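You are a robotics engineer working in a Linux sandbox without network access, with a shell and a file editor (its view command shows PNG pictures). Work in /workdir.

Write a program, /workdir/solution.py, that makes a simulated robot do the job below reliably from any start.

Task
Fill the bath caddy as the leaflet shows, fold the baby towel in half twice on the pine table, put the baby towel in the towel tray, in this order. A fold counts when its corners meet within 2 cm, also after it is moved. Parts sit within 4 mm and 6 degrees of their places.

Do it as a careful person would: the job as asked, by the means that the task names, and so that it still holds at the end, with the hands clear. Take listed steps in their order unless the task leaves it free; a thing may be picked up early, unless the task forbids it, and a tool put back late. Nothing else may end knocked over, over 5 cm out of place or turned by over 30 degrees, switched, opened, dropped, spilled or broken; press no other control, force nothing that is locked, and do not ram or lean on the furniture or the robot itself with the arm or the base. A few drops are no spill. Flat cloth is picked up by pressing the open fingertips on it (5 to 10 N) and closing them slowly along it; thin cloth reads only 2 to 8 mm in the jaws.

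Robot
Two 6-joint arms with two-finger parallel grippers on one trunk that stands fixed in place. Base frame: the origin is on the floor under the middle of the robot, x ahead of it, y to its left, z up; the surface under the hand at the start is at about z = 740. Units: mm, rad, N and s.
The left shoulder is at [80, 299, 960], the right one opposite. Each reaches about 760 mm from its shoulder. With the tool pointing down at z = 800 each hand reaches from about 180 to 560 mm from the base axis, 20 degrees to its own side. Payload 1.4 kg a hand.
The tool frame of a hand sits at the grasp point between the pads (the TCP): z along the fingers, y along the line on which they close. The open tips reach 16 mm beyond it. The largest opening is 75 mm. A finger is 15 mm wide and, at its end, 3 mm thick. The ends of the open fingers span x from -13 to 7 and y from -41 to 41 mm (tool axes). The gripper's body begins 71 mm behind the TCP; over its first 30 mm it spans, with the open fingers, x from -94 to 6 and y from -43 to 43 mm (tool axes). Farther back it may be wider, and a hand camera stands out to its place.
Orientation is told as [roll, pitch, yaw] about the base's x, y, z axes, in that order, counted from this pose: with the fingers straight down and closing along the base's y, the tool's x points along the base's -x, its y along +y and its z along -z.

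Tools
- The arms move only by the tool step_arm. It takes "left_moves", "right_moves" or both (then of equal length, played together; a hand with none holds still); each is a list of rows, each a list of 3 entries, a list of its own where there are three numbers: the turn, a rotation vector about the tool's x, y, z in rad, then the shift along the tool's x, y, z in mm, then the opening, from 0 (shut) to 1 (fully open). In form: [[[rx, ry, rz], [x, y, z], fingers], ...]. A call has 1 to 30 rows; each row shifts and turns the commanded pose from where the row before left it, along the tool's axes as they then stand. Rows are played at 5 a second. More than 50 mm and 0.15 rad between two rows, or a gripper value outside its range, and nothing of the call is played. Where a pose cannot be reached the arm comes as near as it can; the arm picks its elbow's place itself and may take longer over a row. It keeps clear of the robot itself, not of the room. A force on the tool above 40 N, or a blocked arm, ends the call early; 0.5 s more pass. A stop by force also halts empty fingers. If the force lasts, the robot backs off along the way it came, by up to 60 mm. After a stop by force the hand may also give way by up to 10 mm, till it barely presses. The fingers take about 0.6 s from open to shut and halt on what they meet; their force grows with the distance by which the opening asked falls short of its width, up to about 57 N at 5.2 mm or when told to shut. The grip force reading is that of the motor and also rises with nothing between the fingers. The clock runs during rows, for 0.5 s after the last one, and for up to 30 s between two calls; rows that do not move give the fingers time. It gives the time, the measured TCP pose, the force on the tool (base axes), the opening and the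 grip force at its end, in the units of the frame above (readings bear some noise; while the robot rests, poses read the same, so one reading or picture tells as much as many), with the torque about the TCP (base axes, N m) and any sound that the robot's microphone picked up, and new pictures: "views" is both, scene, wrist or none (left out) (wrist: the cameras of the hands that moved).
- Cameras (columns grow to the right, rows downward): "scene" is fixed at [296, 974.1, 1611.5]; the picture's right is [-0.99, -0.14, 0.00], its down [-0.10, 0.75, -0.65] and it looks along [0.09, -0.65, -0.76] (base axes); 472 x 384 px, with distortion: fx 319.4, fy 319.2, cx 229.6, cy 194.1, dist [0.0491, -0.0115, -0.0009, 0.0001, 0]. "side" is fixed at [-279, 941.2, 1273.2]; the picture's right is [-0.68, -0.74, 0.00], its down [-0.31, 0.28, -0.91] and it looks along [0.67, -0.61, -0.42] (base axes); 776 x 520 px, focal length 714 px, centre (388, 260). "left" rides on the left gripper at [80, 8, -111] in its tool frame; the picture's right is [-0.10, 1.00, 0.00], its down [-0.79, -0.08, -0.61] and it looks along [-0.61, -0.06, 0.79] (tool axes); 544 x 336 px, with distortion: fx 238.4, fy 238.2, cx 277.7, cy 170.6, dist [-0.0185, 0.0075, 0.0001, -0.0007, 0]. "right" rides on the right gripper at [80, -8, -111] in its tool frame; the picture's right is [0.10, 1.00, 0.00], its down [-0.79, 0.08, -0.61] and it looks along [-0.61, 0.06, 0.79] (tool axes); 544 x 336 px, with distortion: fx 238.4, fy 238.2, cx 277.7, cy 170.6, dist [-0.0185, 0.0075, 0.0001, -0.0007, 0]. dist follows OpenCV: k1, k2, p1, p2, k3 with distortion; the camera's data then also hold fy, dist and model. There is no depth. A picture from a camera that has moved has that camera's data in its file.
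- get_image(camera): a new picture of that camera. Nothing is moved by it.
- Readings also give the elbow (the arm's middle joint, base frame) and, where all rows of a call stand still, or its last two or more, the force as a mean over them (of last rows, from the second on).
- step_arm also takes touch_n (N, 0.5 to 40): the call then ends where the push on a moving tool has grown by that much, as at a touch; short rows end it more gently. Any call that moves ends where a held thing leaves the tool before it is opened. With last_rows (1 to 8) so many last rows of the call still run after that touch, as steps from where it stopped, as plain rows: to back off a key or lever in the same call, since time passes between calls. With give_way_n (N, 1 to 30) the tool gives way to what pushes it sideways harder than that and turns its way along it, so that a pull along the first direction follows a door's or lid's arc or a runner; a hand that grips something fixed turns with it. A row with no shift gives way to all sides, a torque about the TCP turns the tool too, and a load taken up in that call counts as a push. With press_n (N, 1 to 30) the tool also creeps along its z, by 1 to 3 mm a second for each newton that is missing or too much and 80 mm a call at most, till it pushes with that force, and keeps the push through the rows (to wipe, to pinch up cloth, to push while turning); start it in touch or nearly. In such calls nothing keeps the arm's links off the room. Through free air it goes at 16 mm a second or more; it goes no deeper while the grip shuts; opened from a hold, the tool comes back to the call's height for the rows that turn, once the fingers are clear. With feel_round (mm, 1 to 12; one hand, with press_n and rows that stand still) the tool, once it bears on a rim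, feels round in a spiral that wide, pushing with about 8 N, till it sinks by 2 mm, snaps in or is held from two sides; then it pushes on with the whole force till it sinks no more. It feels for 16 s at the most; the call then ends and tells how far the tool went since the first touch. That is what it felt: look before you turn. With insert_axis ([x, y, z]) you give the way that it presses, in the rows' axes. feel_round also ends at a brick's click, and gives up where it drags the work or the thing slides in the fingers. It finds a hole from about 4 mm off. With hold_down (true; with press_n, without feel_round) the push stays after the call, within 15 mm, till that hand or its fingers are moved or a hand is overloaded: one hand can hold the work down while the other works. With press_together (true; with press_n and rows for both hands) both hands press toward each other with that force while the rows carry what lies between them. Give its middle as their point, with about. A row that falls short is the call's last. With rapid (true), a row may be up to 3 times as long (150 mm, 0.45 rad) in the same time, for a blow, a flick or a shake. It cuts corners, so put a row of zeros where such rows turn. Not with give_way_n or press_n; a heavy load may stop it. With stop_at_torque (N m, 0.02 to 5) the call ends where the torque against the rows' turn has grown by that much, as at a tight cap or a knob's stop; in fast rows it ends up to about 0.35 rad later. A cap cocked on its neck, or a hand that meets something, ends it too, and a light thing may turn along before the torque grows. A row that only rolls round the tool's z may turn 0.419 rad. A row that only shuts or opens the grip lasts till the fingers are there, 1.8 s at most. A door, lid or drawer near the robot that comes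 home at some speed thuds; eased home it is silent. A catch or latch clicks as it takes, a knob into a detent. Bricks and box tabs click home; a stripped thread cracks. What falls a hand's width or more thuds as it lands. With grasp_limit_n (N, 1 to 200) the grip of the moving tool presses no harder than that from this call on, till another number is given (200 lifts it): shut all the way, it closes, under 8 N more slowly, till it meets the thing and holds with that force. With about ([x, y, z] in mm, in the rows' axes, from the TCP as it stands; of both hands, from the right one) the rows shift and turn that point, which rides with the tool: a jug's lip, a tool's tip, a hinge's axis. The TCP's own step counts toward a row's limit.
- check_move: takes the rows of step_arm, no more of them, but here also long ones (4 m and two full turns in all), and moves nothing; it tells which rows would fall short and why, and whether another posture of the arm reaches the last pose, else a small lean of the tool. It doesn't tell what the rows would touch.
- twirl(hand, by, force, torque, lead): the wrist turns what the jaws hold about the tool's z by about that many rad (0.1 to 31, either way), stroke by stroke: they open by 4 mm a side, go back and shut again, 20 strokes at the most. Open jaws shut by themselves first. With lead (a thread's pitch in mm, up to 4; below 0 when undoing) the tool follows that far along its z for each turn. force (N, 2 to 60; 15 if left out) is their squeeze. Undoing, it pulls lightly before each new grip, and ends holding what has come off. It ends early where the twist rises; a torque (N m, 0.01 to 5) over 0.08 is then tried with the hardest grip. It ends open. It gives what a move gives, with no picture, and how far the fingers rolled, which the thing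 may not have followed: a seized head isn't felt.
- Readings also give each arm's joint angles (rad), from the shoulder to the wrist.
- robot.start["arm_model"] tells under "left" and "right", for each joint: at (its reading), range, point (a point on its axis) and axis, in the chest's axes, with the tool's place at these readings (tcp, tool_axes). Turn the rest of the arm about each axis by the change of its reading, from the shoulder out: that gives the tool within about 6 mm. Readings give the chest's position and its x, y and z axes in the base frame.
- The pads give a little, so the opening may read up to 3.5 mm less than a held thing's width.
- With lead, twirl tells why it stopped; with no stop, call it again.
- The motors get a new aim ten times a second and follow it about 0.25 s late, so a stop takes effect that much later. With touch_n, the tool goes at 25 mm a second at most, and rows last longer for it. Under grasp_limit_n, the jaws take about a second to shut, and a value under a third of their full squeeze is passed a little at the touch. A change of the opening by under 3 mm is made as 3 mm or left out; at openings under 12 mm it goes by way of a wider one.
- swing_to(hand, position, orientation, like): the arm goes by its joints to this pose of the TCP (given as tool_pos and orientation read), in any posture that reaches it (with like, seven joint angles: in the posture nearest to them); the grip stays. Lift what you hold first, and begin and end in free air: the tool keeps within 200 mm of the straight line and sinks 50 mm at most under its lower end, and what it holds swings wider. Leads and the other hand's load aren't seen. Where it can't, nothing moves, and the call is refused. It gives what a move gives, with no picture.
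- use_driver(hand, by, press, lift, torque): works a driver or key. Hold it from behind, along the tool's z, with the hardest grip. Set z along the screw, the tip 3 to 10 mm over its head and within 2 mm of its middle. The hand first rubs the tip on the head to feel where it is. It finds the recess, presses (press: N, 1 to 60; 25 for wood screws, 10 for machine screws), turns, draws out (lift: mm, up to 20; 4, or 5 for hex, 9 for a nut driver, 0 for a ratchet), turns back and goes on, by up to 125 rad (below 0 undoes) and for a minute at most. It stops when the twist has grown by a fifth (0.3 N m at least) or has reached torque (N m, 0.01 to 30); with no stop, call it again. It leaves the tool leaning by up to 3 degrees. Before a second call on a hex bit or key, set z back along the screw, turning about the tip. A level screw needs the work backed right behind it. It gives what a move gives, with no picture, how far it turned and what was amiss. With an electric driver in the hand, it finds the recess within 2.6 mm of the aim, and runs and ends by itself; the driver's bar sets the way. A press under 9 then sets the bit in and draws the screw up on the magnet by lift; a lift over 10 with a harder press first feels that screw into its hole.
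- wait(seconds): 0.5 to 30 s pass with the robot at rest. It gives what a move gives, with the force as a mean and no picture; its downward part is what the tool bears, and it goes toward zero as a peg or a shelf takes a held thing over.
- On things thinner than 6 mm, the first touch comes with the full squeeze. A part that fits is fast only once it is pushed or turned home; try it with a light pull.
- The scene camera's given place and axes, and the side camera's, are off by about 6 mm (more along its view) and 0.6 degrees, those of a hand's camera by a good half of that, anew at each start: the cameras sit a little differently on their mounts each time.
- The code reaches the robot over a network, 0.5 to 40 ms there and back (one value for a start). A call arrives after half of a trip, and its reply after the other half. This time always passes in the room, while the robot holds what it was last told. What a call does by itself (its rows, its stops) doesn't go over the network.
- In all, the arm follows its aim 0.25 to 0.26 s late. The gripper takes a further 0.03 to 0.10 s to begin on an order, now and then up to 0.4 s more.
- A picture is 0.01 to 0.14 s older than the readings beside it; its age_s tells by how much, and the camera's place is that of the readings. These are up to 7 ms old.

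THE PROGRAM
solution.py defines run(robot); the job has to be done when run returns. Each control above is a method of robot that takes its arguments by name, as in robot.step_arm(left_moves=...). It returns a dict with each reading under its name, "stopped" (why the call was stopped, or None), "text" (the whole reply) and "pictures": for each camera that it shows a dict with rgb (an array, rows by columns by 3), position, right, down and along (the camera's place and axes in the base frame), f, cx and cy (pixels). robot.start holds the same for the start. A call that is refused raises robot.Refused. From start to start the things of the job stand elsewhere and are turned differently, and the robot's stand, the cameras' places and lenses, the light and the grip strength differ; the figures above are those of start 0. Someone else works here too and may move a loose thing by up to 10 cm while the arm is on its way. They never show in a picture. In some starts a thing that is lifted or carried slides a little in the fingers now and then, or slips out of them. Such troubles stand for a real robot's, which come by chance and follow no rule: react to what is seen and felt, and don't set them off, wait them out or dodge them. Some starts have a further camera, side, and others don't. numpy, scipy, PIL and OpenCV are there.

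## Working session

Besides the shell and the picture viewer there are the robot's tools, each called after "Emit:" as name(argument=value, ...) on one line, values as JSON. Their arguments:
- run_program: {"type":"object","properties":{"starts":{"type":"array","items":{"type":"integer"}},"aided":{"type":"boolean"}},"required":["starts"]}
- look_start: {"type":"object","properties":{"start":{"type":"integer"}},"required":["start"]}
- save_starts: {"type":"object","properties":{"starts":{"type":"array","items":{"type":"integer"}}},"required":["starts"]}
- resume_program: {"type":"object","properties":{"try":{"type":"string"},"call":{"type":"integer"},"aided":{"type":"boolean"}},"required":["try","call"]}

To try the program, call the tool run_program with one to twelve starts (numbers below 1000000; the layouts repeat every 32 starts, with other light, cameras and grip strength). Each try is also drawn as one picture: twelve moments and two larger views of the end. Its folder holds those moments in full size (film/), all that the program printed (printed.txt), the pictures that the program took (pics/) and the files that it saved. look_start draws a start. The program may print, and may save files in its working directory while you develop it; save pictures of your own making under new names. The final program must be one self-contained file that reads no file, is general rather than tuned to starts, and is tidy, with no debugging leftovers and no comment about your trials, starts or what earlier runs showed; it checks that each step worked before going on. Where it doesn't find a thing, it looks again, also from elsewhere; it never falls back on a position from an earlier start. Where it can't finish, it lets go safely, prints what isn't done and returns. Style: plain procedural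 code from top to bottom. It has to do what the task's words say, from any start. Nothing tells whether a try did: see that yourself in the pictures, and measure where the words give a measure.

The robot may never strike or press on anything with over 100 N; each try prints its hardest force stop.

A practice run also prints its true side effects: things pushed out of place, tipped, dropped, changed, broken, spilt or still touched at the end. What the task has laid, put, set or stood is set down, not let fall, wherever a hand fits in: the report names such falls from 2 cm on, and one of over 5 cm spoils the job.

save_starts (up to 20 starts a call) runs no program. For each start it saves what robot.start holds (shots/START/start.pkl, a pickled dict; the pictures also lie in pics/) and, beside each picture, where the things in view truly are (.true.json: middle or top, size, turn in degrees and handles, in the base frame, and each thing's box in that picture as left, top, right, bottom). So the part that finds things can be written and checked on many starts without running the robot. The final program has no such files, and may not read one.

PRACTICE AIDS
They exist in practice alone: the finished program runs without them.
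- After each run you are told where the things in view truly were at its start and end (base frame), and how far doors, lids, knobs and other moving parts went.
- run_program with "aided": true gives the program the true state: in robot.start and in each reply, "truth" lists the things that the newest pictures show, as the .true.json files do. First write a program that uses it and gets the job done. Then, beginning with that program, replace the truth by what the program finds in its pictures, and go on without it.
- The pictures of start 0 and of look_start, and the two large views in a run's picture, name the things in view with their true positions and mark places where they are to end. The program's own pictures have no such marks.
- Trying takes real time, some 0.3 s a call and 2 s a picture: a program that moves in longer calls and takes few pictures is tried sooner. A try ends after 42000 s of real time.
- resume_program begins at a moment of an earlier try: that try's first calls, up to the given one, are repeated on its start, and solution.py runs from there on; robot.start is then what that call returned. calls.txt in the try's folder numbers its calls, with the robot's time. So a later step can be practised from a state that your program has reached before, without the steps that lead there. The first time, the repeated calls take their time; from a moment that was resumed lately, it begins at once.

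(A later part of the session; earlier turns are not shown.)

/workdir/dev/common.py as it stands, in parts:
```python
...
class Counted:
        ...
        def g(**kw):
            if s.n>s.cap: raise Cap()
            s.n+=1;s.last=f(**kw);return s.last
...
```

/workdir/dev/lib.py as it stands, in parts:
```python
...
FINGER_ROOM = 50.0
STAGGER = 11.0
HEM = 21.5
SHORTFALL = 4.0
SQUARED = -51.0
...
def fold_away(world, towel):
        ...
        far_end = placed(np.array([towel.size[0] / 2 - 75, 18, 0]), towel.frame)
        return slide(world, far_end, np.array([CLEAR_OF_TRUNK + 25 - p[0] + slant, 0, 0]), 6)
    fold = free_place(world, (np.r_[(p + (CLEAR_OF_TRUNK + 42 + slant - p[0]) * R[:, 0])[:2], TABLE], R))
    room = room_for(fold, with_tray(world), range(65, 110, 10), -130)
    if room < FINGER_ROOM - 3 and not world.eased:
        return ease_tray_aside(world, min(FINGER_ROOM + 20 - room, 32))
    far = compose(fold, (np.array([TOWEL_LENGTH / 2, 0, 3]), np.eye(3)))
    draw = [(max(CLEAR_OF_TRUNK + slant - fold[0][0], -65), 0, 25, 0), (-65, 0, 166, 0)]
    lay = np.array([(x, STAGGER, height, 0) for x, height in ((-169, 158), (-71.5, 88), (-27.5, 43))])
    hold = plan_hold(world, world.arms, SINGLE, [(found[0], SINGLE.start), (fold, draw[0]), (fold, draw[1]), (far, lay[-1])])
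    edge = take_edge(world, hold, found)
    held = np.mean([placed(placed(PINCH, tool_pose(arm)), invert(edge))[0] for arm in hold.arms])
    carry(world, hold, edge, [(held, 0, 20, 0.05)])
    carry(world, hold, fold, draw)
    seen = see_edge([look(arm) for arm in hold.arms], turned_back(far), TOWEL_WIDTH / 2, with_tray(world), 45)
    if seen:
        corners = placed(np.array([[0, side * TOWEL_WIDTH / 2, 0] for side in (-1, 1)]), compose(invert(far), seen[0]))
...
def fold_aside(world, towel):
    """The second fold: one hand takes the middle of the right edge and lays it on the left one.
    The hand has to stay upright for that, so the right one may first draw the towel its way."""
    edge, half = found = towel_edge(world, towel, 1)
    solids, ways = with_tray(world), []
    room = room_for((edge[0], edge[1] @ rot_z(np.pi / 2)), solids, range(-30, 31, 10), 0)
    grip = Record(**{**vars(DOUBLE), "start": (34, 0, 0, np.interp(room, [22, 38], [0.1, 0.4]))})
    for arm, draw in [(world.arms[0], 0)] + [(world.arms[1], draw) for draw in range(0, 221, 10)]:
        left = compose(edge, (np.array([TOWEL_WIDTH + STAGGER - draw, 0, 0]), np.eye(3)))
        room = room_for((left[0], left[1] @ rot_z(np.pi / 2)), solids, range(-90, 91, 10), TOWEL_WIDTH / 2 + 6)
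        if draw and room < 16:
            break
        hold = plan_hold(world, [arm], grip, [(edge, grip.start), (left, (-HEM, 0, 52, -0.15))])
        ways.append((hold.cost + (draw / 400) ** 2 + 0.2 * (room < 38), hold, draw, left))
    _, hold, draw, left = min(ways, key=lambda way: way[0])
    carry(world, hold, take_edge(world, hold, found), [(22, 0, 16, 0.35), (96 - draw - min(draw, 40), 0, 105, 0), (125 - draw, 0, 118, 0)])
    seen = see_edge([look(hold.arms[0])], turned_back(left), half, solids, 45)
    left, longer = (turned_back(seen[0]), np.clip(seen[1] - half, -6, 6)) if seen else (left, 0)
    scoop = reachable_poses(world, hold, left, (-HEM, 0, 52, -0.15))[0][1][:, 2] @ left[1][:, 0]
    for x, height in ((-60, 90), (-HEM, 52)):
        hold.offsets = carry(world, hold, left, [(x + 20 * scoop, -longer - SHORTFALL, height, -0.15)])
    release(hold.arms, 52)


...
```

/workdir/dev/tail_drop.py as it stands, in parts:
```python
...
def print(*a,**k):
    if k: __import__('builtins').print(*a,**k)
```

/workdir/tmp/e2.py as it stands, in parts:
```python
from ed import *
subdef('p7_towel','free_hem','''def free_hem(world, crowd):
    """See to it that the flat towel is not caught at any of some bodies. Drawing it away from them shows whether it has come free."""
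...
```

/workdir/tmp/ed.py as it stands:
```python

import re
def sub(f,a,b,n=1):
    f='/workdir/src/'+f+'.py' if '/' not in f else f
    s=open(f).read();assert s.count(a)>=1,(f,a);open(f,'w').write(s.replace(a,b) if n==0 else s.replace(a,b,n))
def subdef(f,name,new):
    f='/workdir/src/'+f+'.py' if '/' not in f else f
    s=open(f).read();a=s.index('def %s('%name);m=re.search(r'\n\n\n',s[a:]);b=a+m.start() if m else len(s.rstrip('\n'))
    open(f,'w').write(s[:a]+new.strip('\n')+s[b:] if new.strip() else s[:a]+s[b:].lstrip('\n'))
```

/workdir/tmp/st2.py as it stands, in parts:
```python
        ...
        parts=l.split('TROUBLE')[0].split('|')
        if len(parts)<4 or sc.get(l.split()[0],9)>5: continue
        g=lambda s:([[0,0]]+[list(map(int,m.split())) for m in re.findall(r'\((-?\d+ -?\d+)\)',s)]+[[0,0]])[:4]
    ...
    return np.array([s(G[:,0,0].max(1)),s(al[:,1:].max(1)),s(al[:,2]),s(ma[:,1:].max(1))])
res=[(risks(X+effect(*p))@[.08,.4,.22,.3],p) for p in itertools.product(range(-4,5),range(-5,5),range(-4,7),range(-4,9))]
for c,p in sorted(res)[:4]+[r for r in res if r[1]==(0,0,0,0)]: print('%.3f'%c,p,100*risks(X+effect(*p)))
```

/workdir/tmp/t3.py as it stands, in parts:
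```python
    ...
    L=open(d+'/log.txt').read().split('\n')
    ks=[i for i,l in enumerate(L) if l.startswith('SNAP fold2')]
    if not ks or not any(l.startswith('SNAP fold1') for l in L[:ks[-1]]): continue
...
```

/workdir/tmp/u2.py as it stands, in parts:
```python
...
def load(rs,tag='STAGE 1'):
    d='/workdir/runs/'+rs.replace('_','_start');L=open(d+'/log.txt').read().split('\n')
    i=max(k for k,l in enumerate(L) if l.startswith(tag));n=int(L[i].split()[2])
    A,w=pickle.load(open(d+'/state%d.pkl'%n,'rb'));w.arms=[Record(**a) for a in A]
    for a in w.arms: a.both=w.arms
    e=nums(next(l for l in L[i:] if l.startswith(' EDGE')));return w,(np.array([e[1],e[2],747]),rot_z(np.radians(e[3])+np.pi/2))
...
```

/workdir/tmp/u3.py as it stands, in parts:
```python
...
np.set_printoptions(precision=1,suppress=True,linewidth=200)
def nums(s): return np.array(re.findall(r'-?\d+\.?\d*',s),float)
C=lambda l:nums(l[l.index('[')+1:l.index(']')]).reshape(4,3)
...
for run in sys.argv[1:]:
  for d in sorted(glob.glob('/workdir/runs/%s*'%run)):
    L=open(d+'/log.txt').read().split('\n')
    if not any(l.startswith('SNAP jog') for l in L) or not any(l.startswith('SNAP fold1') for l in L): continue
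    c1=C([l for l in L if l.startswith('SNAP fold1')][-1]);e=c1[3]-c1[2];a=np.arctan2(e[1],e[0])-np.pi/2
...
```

```bash
cd /workdir/tmp; awk '/^STAGE 1/,/^REL fold2/' ../runs/134_start319/log.txt | cut -c1-200; cat > u4.py <<'E'
# u4.py RUNS: regress fold-2 landing on covariates
import sys,re,glob,numpy as np
np.set_printoptions(precision=2,suppress=True,linewidth=220)
def nums(s): return np.array(re.findall(r'-?\d+\.?\d*',s.replace('float64','')),float)
C=lambda l:nums(l[l.index('[')+1:l.index(']')]).reshape(4,3)
def rz(a): return np.array([[np.cos(a),-np.sin(a),0],[np.sin(a),np.cos(a),0],[0,0,1]])
rows=[]
for run in sys.argv[1:]:
  for d in sorted(glob.glob('/workdir/runs/%s*'%run)):
   try:
    L=open(d+'/log.txt').read().split('\n');i=max(k for k,l in enumerate(L) if l.startswith('SNAP fold2'));j=max(k for k in range(i) if L[k].startswith('STAGE'));B=L[j:i]
    c1=C([l for l in L[:i] if l.startswith('SNAP fold1')][-1]);e=c1[3]-c1[2];a=np.arctan2(e[1],e[0])-np.pi/2;R=rz(a)
    ed=[nums(l) for l in B if l.startswith(' EDGE')];g=next(l for l in B if l.startswith(' GRIP'))
    if ' l s' in g or 's0.40' not in g: continue
    gn=nums(g);cs=[nums(l) for l in B if l.startswith(' CARRY')];sn=[C(l) for l in B if l.startswith('SNAP')];c=C(L[i])
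    tr=lambda n:{int(v[0]):v[1:] for v in n[7:].reshape(-1,3)}
    t1,t2=tr(ed[1]),tr(ed[2]);R2=rz(np.radians(ed[2][3]-ed[1][3])+a);r=(c-c[3])@R2;f1=(c1-c1[[3,2,2,3]])@R
    rows.append(dict(X=(r[1,0]+r[2,0])/2,Y=(r[1,1]+r[2,1])/2,X3=r[1,0],X4=r[2,0],Y4=r[2,1],Lx=f1[0,0],Ly=f1[0,1],Rx=f1[1,0],Ry=f1[1,1],yaw1=ed[1][3]-np.degrees(a),dyaw=ed[2][3]-ed[1][3],half1=ed[1][4],half2=ed[2][4],
      c1y=t1[1][1],c2y=t1[2][1],c2x=t1[2][0],c3y=t2[3][1],c3x=t2[3][0],w=gn[1],aside=gn[2],draw=gn[4],px=gn[6],py=gn[7],pz=gn[8],w2=cs[-1][1],sc=cs[-1][6],mx=cs[-1][2]-cs[-2][2],my=cs[-1][3]-cs[-2][3],mz=cs[-1][4],mvx=ed[2][5],mvy=ed[2][6],kz=sn[-1][1,2]-740,gz=sn[0][1,2]-740,hz=sn[1][1,2]-740))
   except Exception as x: pass
K=list(rows[0]);A=np.array([[r[k] for k in K] for r in rows]);print(len(A));cc=np.corrcoef(A.T)
for i,k in enumerate(K): print('%-6s %6.1f %5.1f'%(k,A[:,i].mean(),A[:,i].std()),cc[i,:5])
import pickle;pickle.dump((K,A),open('u4.pkl','wb'))
E
python3 u4.py 118 119 130 131 134
```

```text
STAGE 1 144
 EDGE 144 [384.3 -15.2] yaw 5.4 half 84.3 moved [ 3.7 -0.5] true [(1, 8, -92), (2, -9, -82)]
 EDGE 150 [385.7 -15.7] yaw 3.6 half 84.3 moved [-0.6 -1.3] true [(1, 11, -90), (2, -5, -81)]
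TRAY none 150
 GRIP 153 [5.3] [-0.05] r s0.40 d220 c0.2 [('r', array([-1.7, -0.1, -0.1]), array([ 2.6, 39.1]))]
SNAP grip 154 [447 252 750 473   4 749 460 -12 743 455 243 743] 764.0 0.5
 CARRY 155 [('r', 5.3, array([-0.1,  1. ,  0.4]), array([5. , 0.3]))]
SNAP carry 156 [ 454   44  750  476  -81  844  471 -120  850  462   35  743] 870.0 0.34
 EDGE 158 [367.9  35.9] yaw 5.3 half 84.1 moved [ -1.4 -11.6] true [(0, 0, 86), (3, 10, 94)]
 CARRY 159 [('r', 5.0, array([-1.4,  2.2, -0.7]), array([  6.4, -14.4]))]
SNAP carry 160 [454  44 750 455  15 812 450   1 819 462  35 743] 848.0 0.27
 CARRY 161 [('r', 5.0, array([-1.9, -1.2, -0.2]), array([  6.4, -14.4]))]
SNAP carry 162 [455  44 750 450  42 763 446  32 774 462  35 743] 812.0 0.27
 pre 162
SNAP fold2 166 [455  44 749 452  43 755 447  35 761 462  35 743] 767.0 0.28
REL fold2 [ -7   9 -10   8 -15   0] z [ 9 15 21  3] max 15
45
X        -5.1   4.6 [ 1.   -0.2   0.88  0.89 -0.17]
Y         4.3   5.7 [-0.2   1.   -0.02 -0.32  0.95]
X3       -1.7   5.1 [ 0.88 -0.02  1.    0.58  0.07]
X4       -8.4   5.3 [ 0.89 -0.32  0.58  1.   -0.36]
Y4        0.2   6.2 [-0.17  0.95  0.07 -0.36  1.  ]
Lx       -5.6   3.1 [ 0.26  0.09  0.47 -0.    0.05]
Ly        9.7   2.9 [-0.11 -0.05  0.06 -0.25  0.19]
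Rx        8.1   4.6 [-0.06  0.12  0.36 -0.45  0.25]
Ry       16.7   4.0 [-0.16 -0.11  0.07 -0.35  0.16]
yaw1      0.2   0.6 [-0.18  0.11 -0.29 -0.04  0.02]
dyaw      1.0   1.6 [ 0.01  0.18  0.22 -0.19  0.27]
half1    84.2   0.8 [-0.11 -0.08 -0.27  0.07 -0.13]
half2    83.8   1.2 [-0.23  0.04 -0.23 -0.18  0.08]
c1y     -87.0   3.4 [0.15 0.2  0.07 0.2  0.15]
c2y     -78.9   4.5 [ 0.05  0.28  0.39 -0.3   0.37]
c2x      -1.3   1.8 [ 0.02 -0.48  0.05 -0.01 -0.42]
c3y      89.6   3.8 [-0.49 -0.04 -0.61 -0.26 -0.03]
c3x       8.3   3.6 [-0.01  0.51  0.15 -0.17  0.6 ]
w         4.9   1.0 [ 0.24 -0.23  0.1   0.31 -0.27]
aside    -0.0   0.0 [-0.21 -0.19 -0.27 -0.1  -0.24]
draw    136.9  30.3 [-0.17  0.03 -0.12 -0.19  0.09]
px       -2.2   1.1 [-0.18 -0.11 -0.36  0.03 -0.21]
py       -0.2   1.1 [-0.22  0.49  0.01 -0.39  0.53]
pz        0.5   1.5 [-0.22 -0.   -0.2  -0.18 -0.07]
w2        4.3   0.7 [ 0.14  0.06  0.03  0.21 -0.01]
sc       -3.0   8.1 [0.51 0.39 0.52 0.38 0.42]
mx        0.6   1.7 [0.11 0.19 0.16 0.03 0.18]
my       -3.5   1.9 [0.2  0.23 0.08 0.28 0.22]
mz        0.1   2.0 [-0.17  0.47 -0.11 -0.2   0.43]
mvx      -2.9   2.9 [ 0.26 -0.26  0.13  0.32 -0.34]
mvy       0.3   6.7 [ 0.24 -0.2   0.14  0.29 -0.25]
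kz       33.5   8.2 [0.2  0.43 0.1  0.25 0.29]
gz        9.4   3.1 [-0.3   0.05 -0.32 -0.21  0.01]
hz      109.4   9.3 [ 0.07  0.34 -0.01  0.13  0.2 ]
```

```bash
cd /workdir/tmp; sed -i 's/c3y=t2\[3\]\[1\],/c3y=t2[3][1],c0x=t2[0][0],c0y=t2[0][1],/' u4.py; python3 u4.py 118 119 130 131 134 | grep c0; cat > u5.py <<'E'
import pickle,numpy as np,sys
K,A=pickle.load(open('u4.pkl','rb'))
for t in ('X','Y','X4','Y4'):
    y=A[:,K.index(t)];S=[];o=[]
    for step in range(6):
        def fit(S):
            M=np.c_[np.ones(len(A)),A[:,S]];H=M@np.linalg.pinv(M);r=(y-H@y)/(1-np.diag(H));return r.std(),np.linalg.lstsq(M,y,rcond=None)[0]
        s,k=min((fit(S+[k])[0],k) for k in range(5,len(K)) if k not in S);S.append(k);o.append(s)
    print(t,'%.1f'%y.std(),' '.join('%s*%.2f(%.1f)'%(K[k],b,s) for k,b,s in zip(S,fit(S)[1][1:],o)))
E
python3 u5.py
```

```text
c0x      -0.7   3.1 [0.09 0.61 0.11 0.04 0.52]
c0y      84.0   3.2 [-0.27 -0.01 -0.21 -0.26 -0.01]
X 4.6 c3y*-0.91(4.2) c2y*-0.62(3.9) sc*0.29(3.7) c2x*0.93(3.5) w*1.09(3.3) dyaw*0.62(3.2)
Y 5.7 c0x*0.81(4.8) mz*0.52(4.3) py*1.46(4.1) kz*0.21(4.0) yaw1*2.09(3.9) Rx*0.28(3.9)
X4 5.3 Rx*-0.57(5.0) gz*-0.55(4.5) c3y*-0.33(4.1) mvx*0.62(3.9) py*-1.23(3.9) sc*0.20(3.7)
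Y4 6.2 c3x*0.34(5.2) py*1.75(4.9) mz*0.85(4.7) w*-0.74(4.5) sc*0.21(4.5) mvx*-0.46(4.4)
```

```bash
cd /workdir/tmp; sed -i "s/if len(parts)<4 or/if r+'_'+l.split()[0] in('131_161','131_193') or len(parts)<4 or/" st2.py; python3 st2.py 118:1,1.5,-1.5,0 119:1,1.5,-.5,1 130:1,1.5,-.5,1 131:1,1.5,-.5,1 134:0,0,0,0 | tail -7;  sed -i 's/\[.08,.4,.22,.3\]/[.0,.4,.3,.3]/' st2.py; python3 st2.py 118:1,1.5,-1.5,0 119:1,1.5,-.5,1 130:1,1.5,-.5,1 131:1,1.5,-.5,1 134:0,0,0,0 | tail -5; sed -i 's/\[.0,.4,.3,.3\]/[.08,.4,.22,.3]/' st2.py
python3 - <<'E'
import glob,re,numpy as np
def nums(s): return np.array(re.findall(r'-?\d+\.?\d*',s),float)
A=[]
for r in('118','119','130','131','134'):
  for d in glob.glob('/workdir/runs/%s*'%r):
    L=open(d+'/log.txt').read().split('\n');ks=[i for i,l in enumerate(L) if l.startswith('REL fold1')]
    if not ks or abs(nums(L[ks[-1]])[1])>20: continue
    c=[nums(l) for l in L[:ks[-1]] if l.startswith(' CARRY')];A.append(np.r_[c[-1][[1,2,3,7,8,9]],c[-2][[3,9]],nums(L[ks[-1]])[1:5]])
A=np.array(A);np.set_printoptions(precision=2,suppress=True,linewidth=200);print(A.mean(0),A.std(0));print(np.corrcoef(A.T)[[2,5,8,9,10,11]][:,:8])
E
```

```text
39 [ -5.7   8.7   6.4  15.9   0.    0.   -5.7   7.9  -2.4   7.8  -7.4  -1.5  -6.1   1.7  -1.8   2.2   4.1 -10. ] 
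 [3.3 2.5 4.5 3.9 0.  0.  3.3 2.2 4.9 4.4 5.1 4.1 2.3 1.4 4.6 1.9 5.  2.6]
0.142 (3, -1, 1, 3) [28.2 17.5  5.5 12.4]
0.142 (3, -1, 1, 2) [28.2 17.2  6.3 12.4]
0.142 (3, -1, 2, 3) [28.2 17.7  6.8 11.5]
0.143 (2, -1, 0, 3) [24.8 18.1  7.  11.8]
0.195 (0, 0, 0, 0) [27.5 24.1 19.3 11.5]
0.118 (4, 0, 3, 3) [42.2 16.7  4.7 12.3]
0.118 (4, 1, 3, 3) [53.1 16.7  4.3 12.9]
0.119 (4, 0, 2, 3) [42.2 16.8  3.7 13.5]
0.119 (3, 0, 1, 3) [37.8 16.7  4.8 12.5]
0.189 (0, 0, 0, 0) [27.5 24.1 19.3 11.5]
[ 2.54  3.24 -7.06  2.21  2.99  6.9  -6.46  7.19 -5.57  9.7   8.04 16.57] [0.36 2.2  1.65 0.3  2.61 2.44 1.84 2.25 3.29 2.82 4.83 3.99]
[[-0.33 -0.26  1.   -0.02  0.01 -0.09  0.5  -0.1 ]
 [ 0.35 -0.03 -0.09  0.03  0.24  1.    0.28  0.63]
 [ 0.56 -0.02 -0.29  0.23  0.29  0.3   0.08  0.28]
 [-0.   -0.05  0.31 -0.09  0.06  0.26  0.37 -0.12]
 [ 0.39 -0.04 -0.09  0.12  0.42  0.51  0.2   0.35]
 [ 0.11  0.09  0.03 -0.07  0.    0.15  0.05 -0.13]]
```

```bash
cd /workdir/tmp; cat > u6.py <<'E'
import sys,glob,re,numpy as np
def nums(s): return np.array(re.findall(r'-?\d+\.?\d*',s.replace('float64','')),float)
C=lambda l:nums(l[l.index('[')+1:l.index(']')]).reshape(4,3)
def rz(a): return np.array([[np.cos(a),-np.sin(a),0],[np.sin(a),np.cos(a),0],[0,0,1]])
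rows=[]
for r in sys.argv[1:]:
  for d in glob.glob('/workdir/runs/%s*'%r):
   try:
    L=open(d+'/log.txt').read().split('\n');i=max(k for k,l in enumerate(L) if l.startswith('SNAP fold1'));j=max(k for k in range(i) if L[k].startswith('STAGE'));B=L[j:i]
    c1=C(L[i]);e=c1[3]-c1[2];f=(c1-c1[[3,2,2,3]])@rz(np.arctan2(e[1],e[0])-np.pi/2)
    if abs(f[0,0])>20: continue
    c=[nums(l) for l in B if l.startswith(' CARRY')];g=nums(next(l for l in B if l.startswith(' GRIP')));ed=[nums(l) for l in B if l.startswith(' EDGE')];co=[nums(l) for l in B if l.startswith(' CORNER')]
    o=dict(Lx=f[0,0],Ly=f[0,1],Rx=f[1,0],Ry=f[1,1],new=float(r>='134'),farx=ed[2][5],fary=ed[2][6],dyaw=ed[2][3]-ed[0][3],half1=ed[1][4],half2=ed[2][4])
    for h,s in enumerate('lr'):
        o['gw'+s]=g[1+h];o['w'+s]=c[-1][1+6*h]
        for k,n in enumerate('xyz'):
            o['p'+n+s]=g[7+5*h+k];o['lift'+n+s]=c[0][2+6*h+k];o['draw'+n+s]=c[1][2+6*h+k]
        o['mx'+s]=c[-1][2+6*h]-c[-2][2+6*h];o['my'+s]=c[-1][3+6*h]-(c[-2][3]+c[-2][9])/2;o['mz'+s]=c[-1][4+6*h]
        for k,n in enumerate('xy'): o['cg'+n+s]=co[h][1+k];o['cl'+n+s]=co[2+h][1+k];o['T_eg'+n+s]=co[h][3+k];o['T_el'+n+s]=co[2+h][3+k]
    rows.append(o)
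   except Exception as x: pass
K=list(rows[0]);A=np.array([[r[k] for k in K] for r in rows]);print(len(A))
print(' '.join('%s %.1f/%.1f'%(k,A[:,i].mean(),A[:,i].std()) for i,k in enumerate(K)))
for t in K[:4]:
    y=A[:,K.index(t)];S=[];o=[]
    for step in range(5):
        def fit(S):
            M=np.c_[np.ones(len(A)),A[:,S]];H=M@np.linalg.pinv(M);r=(y-H@y)/(1-np.diag(H));return r.std(),np.linalg.lstsq(M,y,rcond=None)[0]
        s,k=min((fit(S+[k])[0],k) for k in range(4,len(K)) if k not in S);S.append(k);o.append(s)
    print(t,'%.1f'%y.std(),' '.join('%s*%.2f(%.1f)'%(K[k],b,s) for k,b,s in zip(S,fit(S)[1][1:],o)))
E
python3 u6.py 118 119 130 131 134
```

```text
47
Lx -5.7/3.1 Ly 9.7/2.8 Rx 7.9/4.6 Ry 16.7/4.0 new 0.3/0.4 farx -9.5/3.0 fary -0.1/4.8 dyaw 0.3/1.0 half1 127.4/1.6 half2 126.0/1.0 gwl 3.0/0.7 wl 2.5/0.4 pxl -2.9/1.3 liftxl 4.0/1.6 drawxl 5.2/1.5 pyl 1.5/0.9 liftyl -6.3/1.7 drawyl -6.1/2.0 pzl -0.0/1.2 liftzl 0.4/1.3 drawzl 0.5/1.1 mxl 0.3/1.4 myl -7.4/1.9 mzl 0.7/1.3 cgxl 0.7/1.0 clxl 1.3/1.3 T_egxl -0.7/1.3 T_elxl -1.0/1.3 cgyl -1.7/2.4 clyl -2.2/2.1 T_egyl 2.0/2.1 T_elyl 1.1/2.2 gwr 2.4/0.4 wr 2.2/0.3 pxr -1.6/1.3 liftxr 3.8/1.6 drawxr 4.9/1.5 pyr -1.8/1.5 liftyr 7.5/2.2 drawyr 7.5/2.5 pzr 1.3/1.9 liftzr 1.5/1.5 drawzr 2.1/1.3 mxr 0.3/1.8 myr 6.5/1.8 mzr 2.0/1.1 cgxr -0.5/1.1 clxr -1.4/2.1 T_egxr 0.3/2.4 T_elxr -1.6/2.7 cgyr 1.7/2.1 clyr -0.0/1.8 T_egyr 0.8/1.7 T_elyr 0.0/1.1
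Lx 3.1 wl*3.78(2.7) myl*-0.68(2.6) T_elyl*0.29(2.5) liftyl*0.44(2.5) T_elxl*-0.50(2.4)
Ly 2.8 T_elyl*-0.49(2.7) T_egyr*0.43(2.6) drawyl*0.55(2.6) pxl*0.81(2.5) pxr*0.53(2.4)
Rx 4.6 myl*-0.66(4.5) mxr*0.90(4.2) pyr*1.04(4.1) half2*-1.27(4.0) pxl*0.93(3.9)
Ry 4.0 T_elyl*-0.86(3.9) clxr*-0.56(3.8) T_elxl*-0.73(3.7) myl*0.46(3.7) farx*0.18(3.7)
```

```bash
cd /workdir/tmp; python3 st2.py 118:1,1.5,1.5,0 119:1,1.5,.5,1 130:1,1.5,.5,1 131:1,1.5,.5,1 134:0,0,0,0 | tail -7
```

```text
39 [ -5.7   8.7   6.4  15.9   0.    0.   -5.7   7.9  -3.7   7.8  -8.6  -1.5  -6.1   1.7  -3.    2.2   2.9 -10. ] 
 [3.3 2.5 4.5 3.9 0.  0.  3.3 2.2 4.7 4.4 4.8 4.1 2.3 1.4 4.4 1.9 4.8 2.6]
0.143 (3, -1, 2, 2) [28.2 17.3  6.8 11.9]
0.143 (3, -1, 3, 2) [28.2 17.4  8.  11.1]
0.143 (3, -1, 3, 3) [28.2 18.   7.2 11. ]
0.143 (3, -1, 2, 3) [28.2 17.9  6.  11.9]
0.177 (0, 0, 0, 0) [27.5 21.4 15.7 11.4]
```

```bash
cd /workdir/tmp; cat > e_135.py <<'E'
from ed import *
sub('p7_towel','STAGGER = 11.0','STAGGER = 10.5')
sub('p7_towel','(-71.5, 88), (-27.5, 43)','(-69, 88), (-25, 43)')
sub('p7_towel','SHORTFALL = 4.0','SHORTFALL = 5.0')
sub('p7_towel','HEM = 21.5','HEM = 19.0')
sub('p7_towel','(x + 20 * scoop, -longer - SHORTFALL, height, -0.15)','(x + 20 * scoop, 25 * scoop - longer - SHORTFALL, height, -0.15)')
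E
python3 e_135.py; cat cl.sh; cat ../dev/spy.py | cut -c1-220; grep -n "soap" ../runs/119_start75/log.txt | cut -c1-200
```

```text
#!/bin/bash
# cl.sh RUNGLOB [extra pattern]: compact caddy log
for d in /workdir/runs/$1*; do echo "# ${d##*/}"; grep -E "^(PLAN|RECOVER|REGAIN|Error|Trace|.*Error|.*Trouble| SITS| FINAL|  CREEP${2:+|$2})" $d/log.txt | sed -e 's/array//g; s/  */ /g' | cut -c1-170; done

# ---- dev logging by wrapping
import functools,traceback
NAMES={'first divider':'caddy divider','second divider':'caddy divider','soap':'baby soap','duck':'little duck','thermometer':'bath thermometer','hairbrush':'baby hairbrush'}
G=Record(robot=None,truth=[],world=None,pic=0)
def true_of(thing,near=None):
    c=[t for t in G.truth if t['name']==NAMES.get(thing.name,thing.name)]
    if not c: return None
    return min(c,key=lambda t:np.linalg.norm(np.array(t['centre'])-near)) if near is not None else c[0]
def centre_of(thing):
    pts=np.vstack([p for p,_ in thing.parts]);c=pts.max(0)/2+(0.5 if 'jar' in thing.name else -.5 if 'brush' in thing.name else .2 if 'divider' in thing.name else 0)
    return c*[0,0,1]+([3,0,0] if 'brush' in thing.name else 0)
def err(thing,pose):
    if pose is None: return 'None'
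    c=placed(centre_of(thing),pose);t=true_of(thing,c)
    if t is None: return 'notruth'
    e=c-t['centre'];s='e%.0f,%.0f,%.0f'%tuple(e)
    if thing.alike<3: s+=' y%.0f'%np.degrees(wrap(yaw_of(pose[1])-np.radians(t['yaw']),2*np.pi/thing.alike))
    return s+' t%.0f/%s'%(np.degrees(np.arccos(min(pose[1][2,2],1))),t.get('tilt'))
def in_caddy_true(thing):
    c=[t for t in G.truth if t['name']=='bath caddy']
    if not c: return 'nocaddy'
    c=c[0];cp=(np.array([*c['centre'][:2],740.]),rot_z(np.radians(c['yaw'])));pl=place_of(cp,thing);w=placed(centre_of(thing),pl);t=true_of(thing,w)
    if t is None: return 'unseen'
    return 'TRUE off %s yaw %.0f tilt %s'%((t['centre']-w)@cp[1],np.degrees(wrap(np.radians(t['yaw']-c['yaw']),2*np.pi/thing.alike)) if thing.alike<3 else 0,t.get('tilt'))
def spy(name,after=None,before=None):
    f=globals()[name]
    @functools.wraps(f)
    def g(*a,**k):
        if before: before(*a,**k)
        r=f(*a,**k)
        if after: after(r,*a,**k)
        return r
    globals()[name]=g
LASTFIT=[]
def _look(r,arm):
    G.truth=G.robot.last.get('truth',[]);G.view=r;r.n=G.robot.n
    if KEEP: pickle.dump((pack(r),G.truth),open('v%d.pkl'%r.n,'wb'))
KEEP=True
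def pack(v):
    d={k:x for k,x in vars(v).items() if k in('rgb','hidden','p','R','focal','centre','dist','tool','angles')};d['rgb']=cv2.imencode('.png',v.rgb)[1];d['hidden']=cv2.imencode('.png',v.hidden.astype(np.uint8))[1];return d
spy('look',_look)
spy('fit_outline',lambda r,*a,**k:LASTFIT.append('s%.2f n%d'%r[1:]))
spy('fit_caddy',lambda r,*a,**k:LASTFIT.append('cs%.2f n%d'%r[1:3]))
V=1
def _refit(r,views,world,thing,*a):
    if thing is G.thing or r<.3: P('  refit',G.robot.n,thing.name,'%.2f'%r,LASTFIT[-1],err(thing,thing.pose))
G.thing=None
spy('refit',_refit)
spy('see_in_hand',lambda r,view,world,thing,grasp,held:P('  SLID' if r[1] else '  hand',G.robot.n,LASTFIT[-2:],err(thing,compose(view.tool,r[0])),'d',r[0][0]-held[0],rot_vector(r[0][1]@held[1].T)*1e3,'w',G.robot.arms[0].
spy('likeliest_error',lambda r,ray,misses,rim:P('  AIM',r,len(misses)) if misses else None)
def _sb(arm,p,R,about,depth): G.m0=miss(arm,p,R,about)
spy('sink',lambda r,arm,p,R,about,depth:P('  SINK',G.robot.n,'h %.1f'%(depth-1+r[2]),'miss',G.m0,'at',r[:2],'end',-miss(arm,p,R,about)[:2]),_sb)
spy('see_caddy',lambda r,view,world,caddy,*a:P('  caddy',LASTFIT[-1],(r[0]-caddy[0],rot_vector(r[1]@caddy[1].T)*1e3)))
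spy('move',lambda r,arm,p,R,back=None,**k:P('  move',G.robot.n,r) if back is not None and np.linalg.norm(r)>2 else None)
def _nm(r,arm,world,thing):
    m,pl=r;G.thing=m;P('PLAN',G.robot.n,m.name,'final' if pl.final else pl.goal[0],'c%.0f'%pl.cost,pl.grasp.key[:2],'l%.1f'%LEANS[pl.grasp.key[2]],m.pose[0])
spy('next_move',_nm)
spy('pick_up',lambda r,arm,world,thing,grasp:P(' picked',G.robot.n,r is not None,'w',arm.width,LASTFIT[-1:],None if r is None else (placed(thing.pose[0],invert(tool_pose(arm)))-r[0])))
spy('let_go',None,lambda arm,world,thing,grasp:P(' letgo',G.robot.n,'z %.1f'%(thing.pose[0][2]-744),G.robot.last.get(arm.hand+'_force')))
spy('sits_right',lambda r,views,world,thing,lee:P(' SITS' if len(views)==1 else ' FINAL',G.robot.n,thing.name,r,LASTFIT[-1],None if thing.pose is None else (placed(centre_of(thing),compose(invert(world.caddy),thing.pose)
def _survey(r,arm,world):
    G.truth=G.robot.get_image(camera='scene').get('truth',[])
    P('survey',G.robot.n,[(t.name[:5],err(t,t.pose)) for t in world.things if not t.placed],world.leaflet[0])
spy('survey',_survey)
spy('fill_in',None,lambda arm,world,thing:P('==',thing.name,'mark',mark(G.robot)))
def started(robot):
    import os,glob
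    G.robot=robot
def auto_resume(robot):
    """find the state file of the resumed moment from RESUME table"""
    import glob,os
    p=np.array(robot.start['left_tool_pos']);best=None
    for run,n in RESUME:
        r,L,Rt=resume(robot,run,n);d=np.linalg.norm(forward(as_drawn(L),L.q)[0]-p)
        if best is None or d<best[0]: best=(d,r,L,Rt,run,n)
    P('resumed',best[0],best[4:]);G.robot=best[1]
    for a in best[2:4]: a.robot=best[1]
    return best[1:4]
_follow=follow
def follow(*tracks,**k):
    r=_follow(*tracks,**k);arm,ps=tracks[0]
    if arm.hand=='left' and G.thing is not None:
        e=forward(arm,ps[-1]+arm.offsets)[0]-tool_pose(arm)[0]
        if k.get('settle'): print(json.dumps([G.robot.n,list(ps[-1]),list(ps[-5]),list(arm.q),list(arm.command),list(gear_angles(arm)),list(e)]),file=_g,flush=True)
    return r
_g=open('land.txt','w')

spy('recover',None,lambda arm,world:P('RECOVER',G.robot.n,G.thing.name,str(sys.exc_info()[1])[:90],tool_pose(arm)[0],[(t['centre'],t.get('tilt'),t.get('yaw')) for t in G.robot.get_image(camera='scene').get('truth',[]) if

spy('regain_command',None,lambda arm,reply:P('REGAIN',G.robot.n,arm.hand,reply['stopped'],(arm.command-arm.q)*1e3))
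def renew(world):
    for t,n in zip(world.things,leaflet_parts()):
        for k,v in vars(n).items():
            if k not in('pose','placed','askew','alarms','spurned'): setattr(t,k,v)
    world.eased=getattr(world,'eased',False)
2:survey 68 [('first', 'e-2,-3,-0 y1 t0/0'), ('secon', 'e-3,-2,-0 y1 t0/0'), ('soap', 'e-3,-1,-1 y1 t0/0'), ('cream', 'e-3,-3,0 t0/0'), ('duck', 'e-4,-0,1 y-2 t0/0'), ('bath ', 'e-1,1,1 t0/0'), ('sham
45:== soap mark 176
56:PLAN 207 soap final c8 (1, 0) l0.5 [546.5 558.3 739.7]
57:  refit 210 soap 0.98 s0.98 n66 e-1,2,-0 y-1 t0/0
58:  refit 213 soap 0.93 s0.93 n69 e-0,1,-1 y-1 t0/0
60:  refit 217 soap 0.81 s0.81 n80 e-1,2,0 y1 t0/0
72: FINAL 259 soap False s0.80 n150 (array([ 0.2, -4.2,  1.8]), -178, 't1') TRUE off [ 1.  -6.   0.5] yaw 1 tilt 0
73:PLAN 259 soap final c12 (1, 0) l0.6 [572.4 444.9 747.8]
84: FINAL 291 soap False s0.78 n151 (array([-0.3, -3.8,  1.2]), -179, 't1') TRUE off [-0.  -5.   0.5] yaw 0 tilt 0
85:PLAN 291 soap final c11 (1, 0) l0.6 [572.6 445.7 747.2]
95: FINAL 325 soap True s0.76 n152 (array([-1.1, -2.8,  0.9]), 180, 't1') TRUE off [-1.  -4.   0.5] yaw 0 tilt 0
278: FINAL 824 soap True s0.82 n102 (array([-1.7, -3. , -0.2]), 178, 't1') TRUE off [-1.  -4.   0.5] yaw 0 tilt 0
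289:END soap True TRUE off [-1.  -4.   0.5] yaw 0 tilt 0
```

```bash
cd /workdir/tmp; sed -n 46,96p ../runs/119_start75/log.txt | sed -e 's/array//g; s/  */ /g' | cut -c1-170 | grep -v refit; grep -A12 "^PLAN.*soap" ../runs/119_start72/log.txt | grep -E "PLAN|RECOVER|REGAIN|FINAL|move"| sed -e 's/array//g; s/  */ /g' | cut -c1-200
```

```text
PLAN 176 bath foam bottle [370. 715. 740.] c1 (0, 2) l0.5 [442.9 553.3 740.6]
 move 183 [ 1.2 -1.3 1.2]
 picked 190 True w 37.7 ['s0.72 n163'] [ 0.7 -0.7 -0. ]
 hand 193 ['s0.40 n182', 's0.36 n183'] e-1,1,2 t2/2 d [ 0.2 0.2 -0.1] [-2.6 2.5 -0.4] w 37.7
 hand 197 ['s0.55 n171', 's0.43 n179'] e-2,-0,2 t1/1 d [0.1 0.2 0.1] [-2.2 3.2 -0.1] w 37.7
 SINK 205 h 1.6 miss [ 0.8 -0.1 -0.9] at [-0.8 -0.2] end [-0.4 0.3]
 letgo 205 z -2.4 [0.5, 0.6, 3.9]
PLAN 207 soap final c8 (1, 0) l0.5 [546.5 558.3 739.7]
 move 215 [ 0.4 -2.8 -1.7]
 picked 221 True w 35.4 ['s0.92 n66'] [ 1. -1.8 0.5]
 hand 224 ['s0.94 n65'] e-0,2,3 y0 t2/0 d [ 0.1 -0.1 0. ] [ 1.3 12.9 -2.4] w 35.4
 caddy cs0.94 n101 (([0.3, 1. , 1.2]), ([ 3.1, -7.2, -9.5]))
 hand 229 ['s0.94 n71'] e3,0,1 y-0 t8/8 d [ 0.1 -0.1 0.1] [ 4.6 10. -3. ] w 35.4
 caddy cs0.98 n101 (([-0.7, -1.2, -0.1]), ([-2.9, 5.7, 5.3]))
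 SINK 245 h 2.2 miss [-0.6 0.1 -0.9] at [-0.8 -0.6] end [ 0.4 -0.9]
 hand 247 ['s0.00 n0', 's0.06 n30'] e3,0,0 y-0 t8/9 d [0. 0. 0.] [0. 0. 0.] w 35.4
 caddy cs0.91 n99 (([ 0.3, -0.2, -1.1]), ([ 2.6, 1.1, -2.6]))
 letgo 247 z 5.8 None
 caddy cs0.99 n177 (([-0.5, 0.5, 2.2]), ([0.2, 4.2, 3.5]))
 caddy cs0.99 n67 (([-0.6, 1.8, 1.9]), ([-3.8, 0.7, 3.8]))
 FINAL 259 soap False s0.80 n150 (([ 0.2, -4.2, 1.8]), -178, 't1') TRUE off [ 1. -6. 0.5] yaw 1 tilt 0
PLAN 259 soap final c12 (1, 0) l0.6 [572.4 444.9 747.8]
 caddy cs0.99 n94 (([ 14. , -11.6, 4.4]), ([ -1.2, -8.4, -20.5]))
 caddy cs0.94 n130 (([-6.4, 4.5, 3.6]), ([-0. , -2.3, 7. ]))
 move 267 [ 0.1 2.7 -0.5]
 caddy cs0.83 n106 (([1. , 1.9, 2.4]), ([ 4.6, -6.2, 1.9]))
 move 270 [-0.9 0.9 -1.8]
 picked 273 True w 35.4 ['s0.00 n0'] [0. 0.6 0. ]
 SINK 279 h -0.4 miss [0.7 0.7 0.7] at [-2.2 -0.8] end [-2.2 -0.8]
 letgo 279 z 4.4 [-3.3, -1.5, 3.3]
 caddy cs0.99 n187 (([-7.8, 3.1, 2.1]), ([0.9, 2.1, 6.7]))
 caddy cs0.99 n68 (([-1.3, 2.5, 2.1]), ([-2.8, -2.9, 3. ]))
 FINAL 291 soap False s0.78 n151 (([-0.3, -3.8, 1.2]), -179, 't1') TRUE off [-0. -5. 0.5] yaw 0 tilt 0
PLAN 291 soap final c11 (1, 0) l0.6 [572.6 445.7 747.2]
 caddy cs0.99 n94 (([ 14.3, -12.2, 4.1]), ([ -1. , -10.1, -16.6]))
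 caddy cs0.95 n129 (([-6.8, 5.6, 3.3]), ([-2.9, -3.8, 3.2]))
 caddy cs0.78 n97 (([1.3, 1.2, 2.3]), ([ 3.7, -3. , 1.4]))
 move 305 [-2.3 1.7 -3.9]
 picked 308 True w 35.7 ['s0.00 n0'] [0. 2. 0.]
 SINK 313 h -0.3 miss [-0.7 -0.1 0.5] at [-1.9 1.1] end [-1.8 0.8]
 letgo 313 z 4.0 [-2.4, -1.3, 2.7]
 caddy cs0.99 n190 (([-7.4, 3.1, 2.5]), ([0.7, 3. , 8.9]))
 caddy cs1.00 n69 (([-0.9, 1.5, 3.2]), ([-2. , -2.5, 4.8]))
 FINAL 325 soap True s0.76 n152 (([-1.1, -2.8, 0.9]), 180, 't1') TRUE off [-1. -4. 0.5] yaw 0 tilt 0
== cream jar mark 325
PLAN 213 soap [429.8 402.8 741.7] c19 (0, 0) l0.0 [429.8 402.8 741.7]
 move 220 [-0.8 1.1 -2.4]
PLAN 234 soap final c11 (1, 0) l0.6 [432.1 394. 742. ]
 move 241 [-0.9 -1. -1.5]
PLAN 285 soap final c19 (1, 0) l0.7 [610.5 525.3 746. ]
REGAIN 292 left None [ 29.4 58.6 -5.5 -88.5 12.5 -6.7]
REGAIN 294 left None [ 28.2 66.3 -23.4 -70.8 7.2 -6.9]
RECOVER 295 soap the hand did not get to its goal [597.8 485.2 810.3] [([608.0, 523.0, 758.0], 0, -111.0)]
PLAN 315 soap final c18 (1, 0) l0.7 [609.8 527.6 745.8]
REGAIN 322 left None [ 30.7 60.6 -12.4 -81.1 8.3 -5.4]
RECOVER 324 soap the hand did not get to its goal [599.9 486. 809.7] [([609.0, 523.0, 758.0], 0, -111.0)]
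PLAN 344 soap final c23 (4, 0) l0.7 [608. 525.7 746.6]
 FINAL 378 soap True s0.79 n148 (([-0.4, 0.1, 0.7]), -180, 't3') TRUE off [-0.8 0.2 0.5] yaw 0 tilt 0
PLAN 378 cream jar [445. 415. 740.] c24 (0, 4) l1.0 [512.5 815.3 739.8]
```

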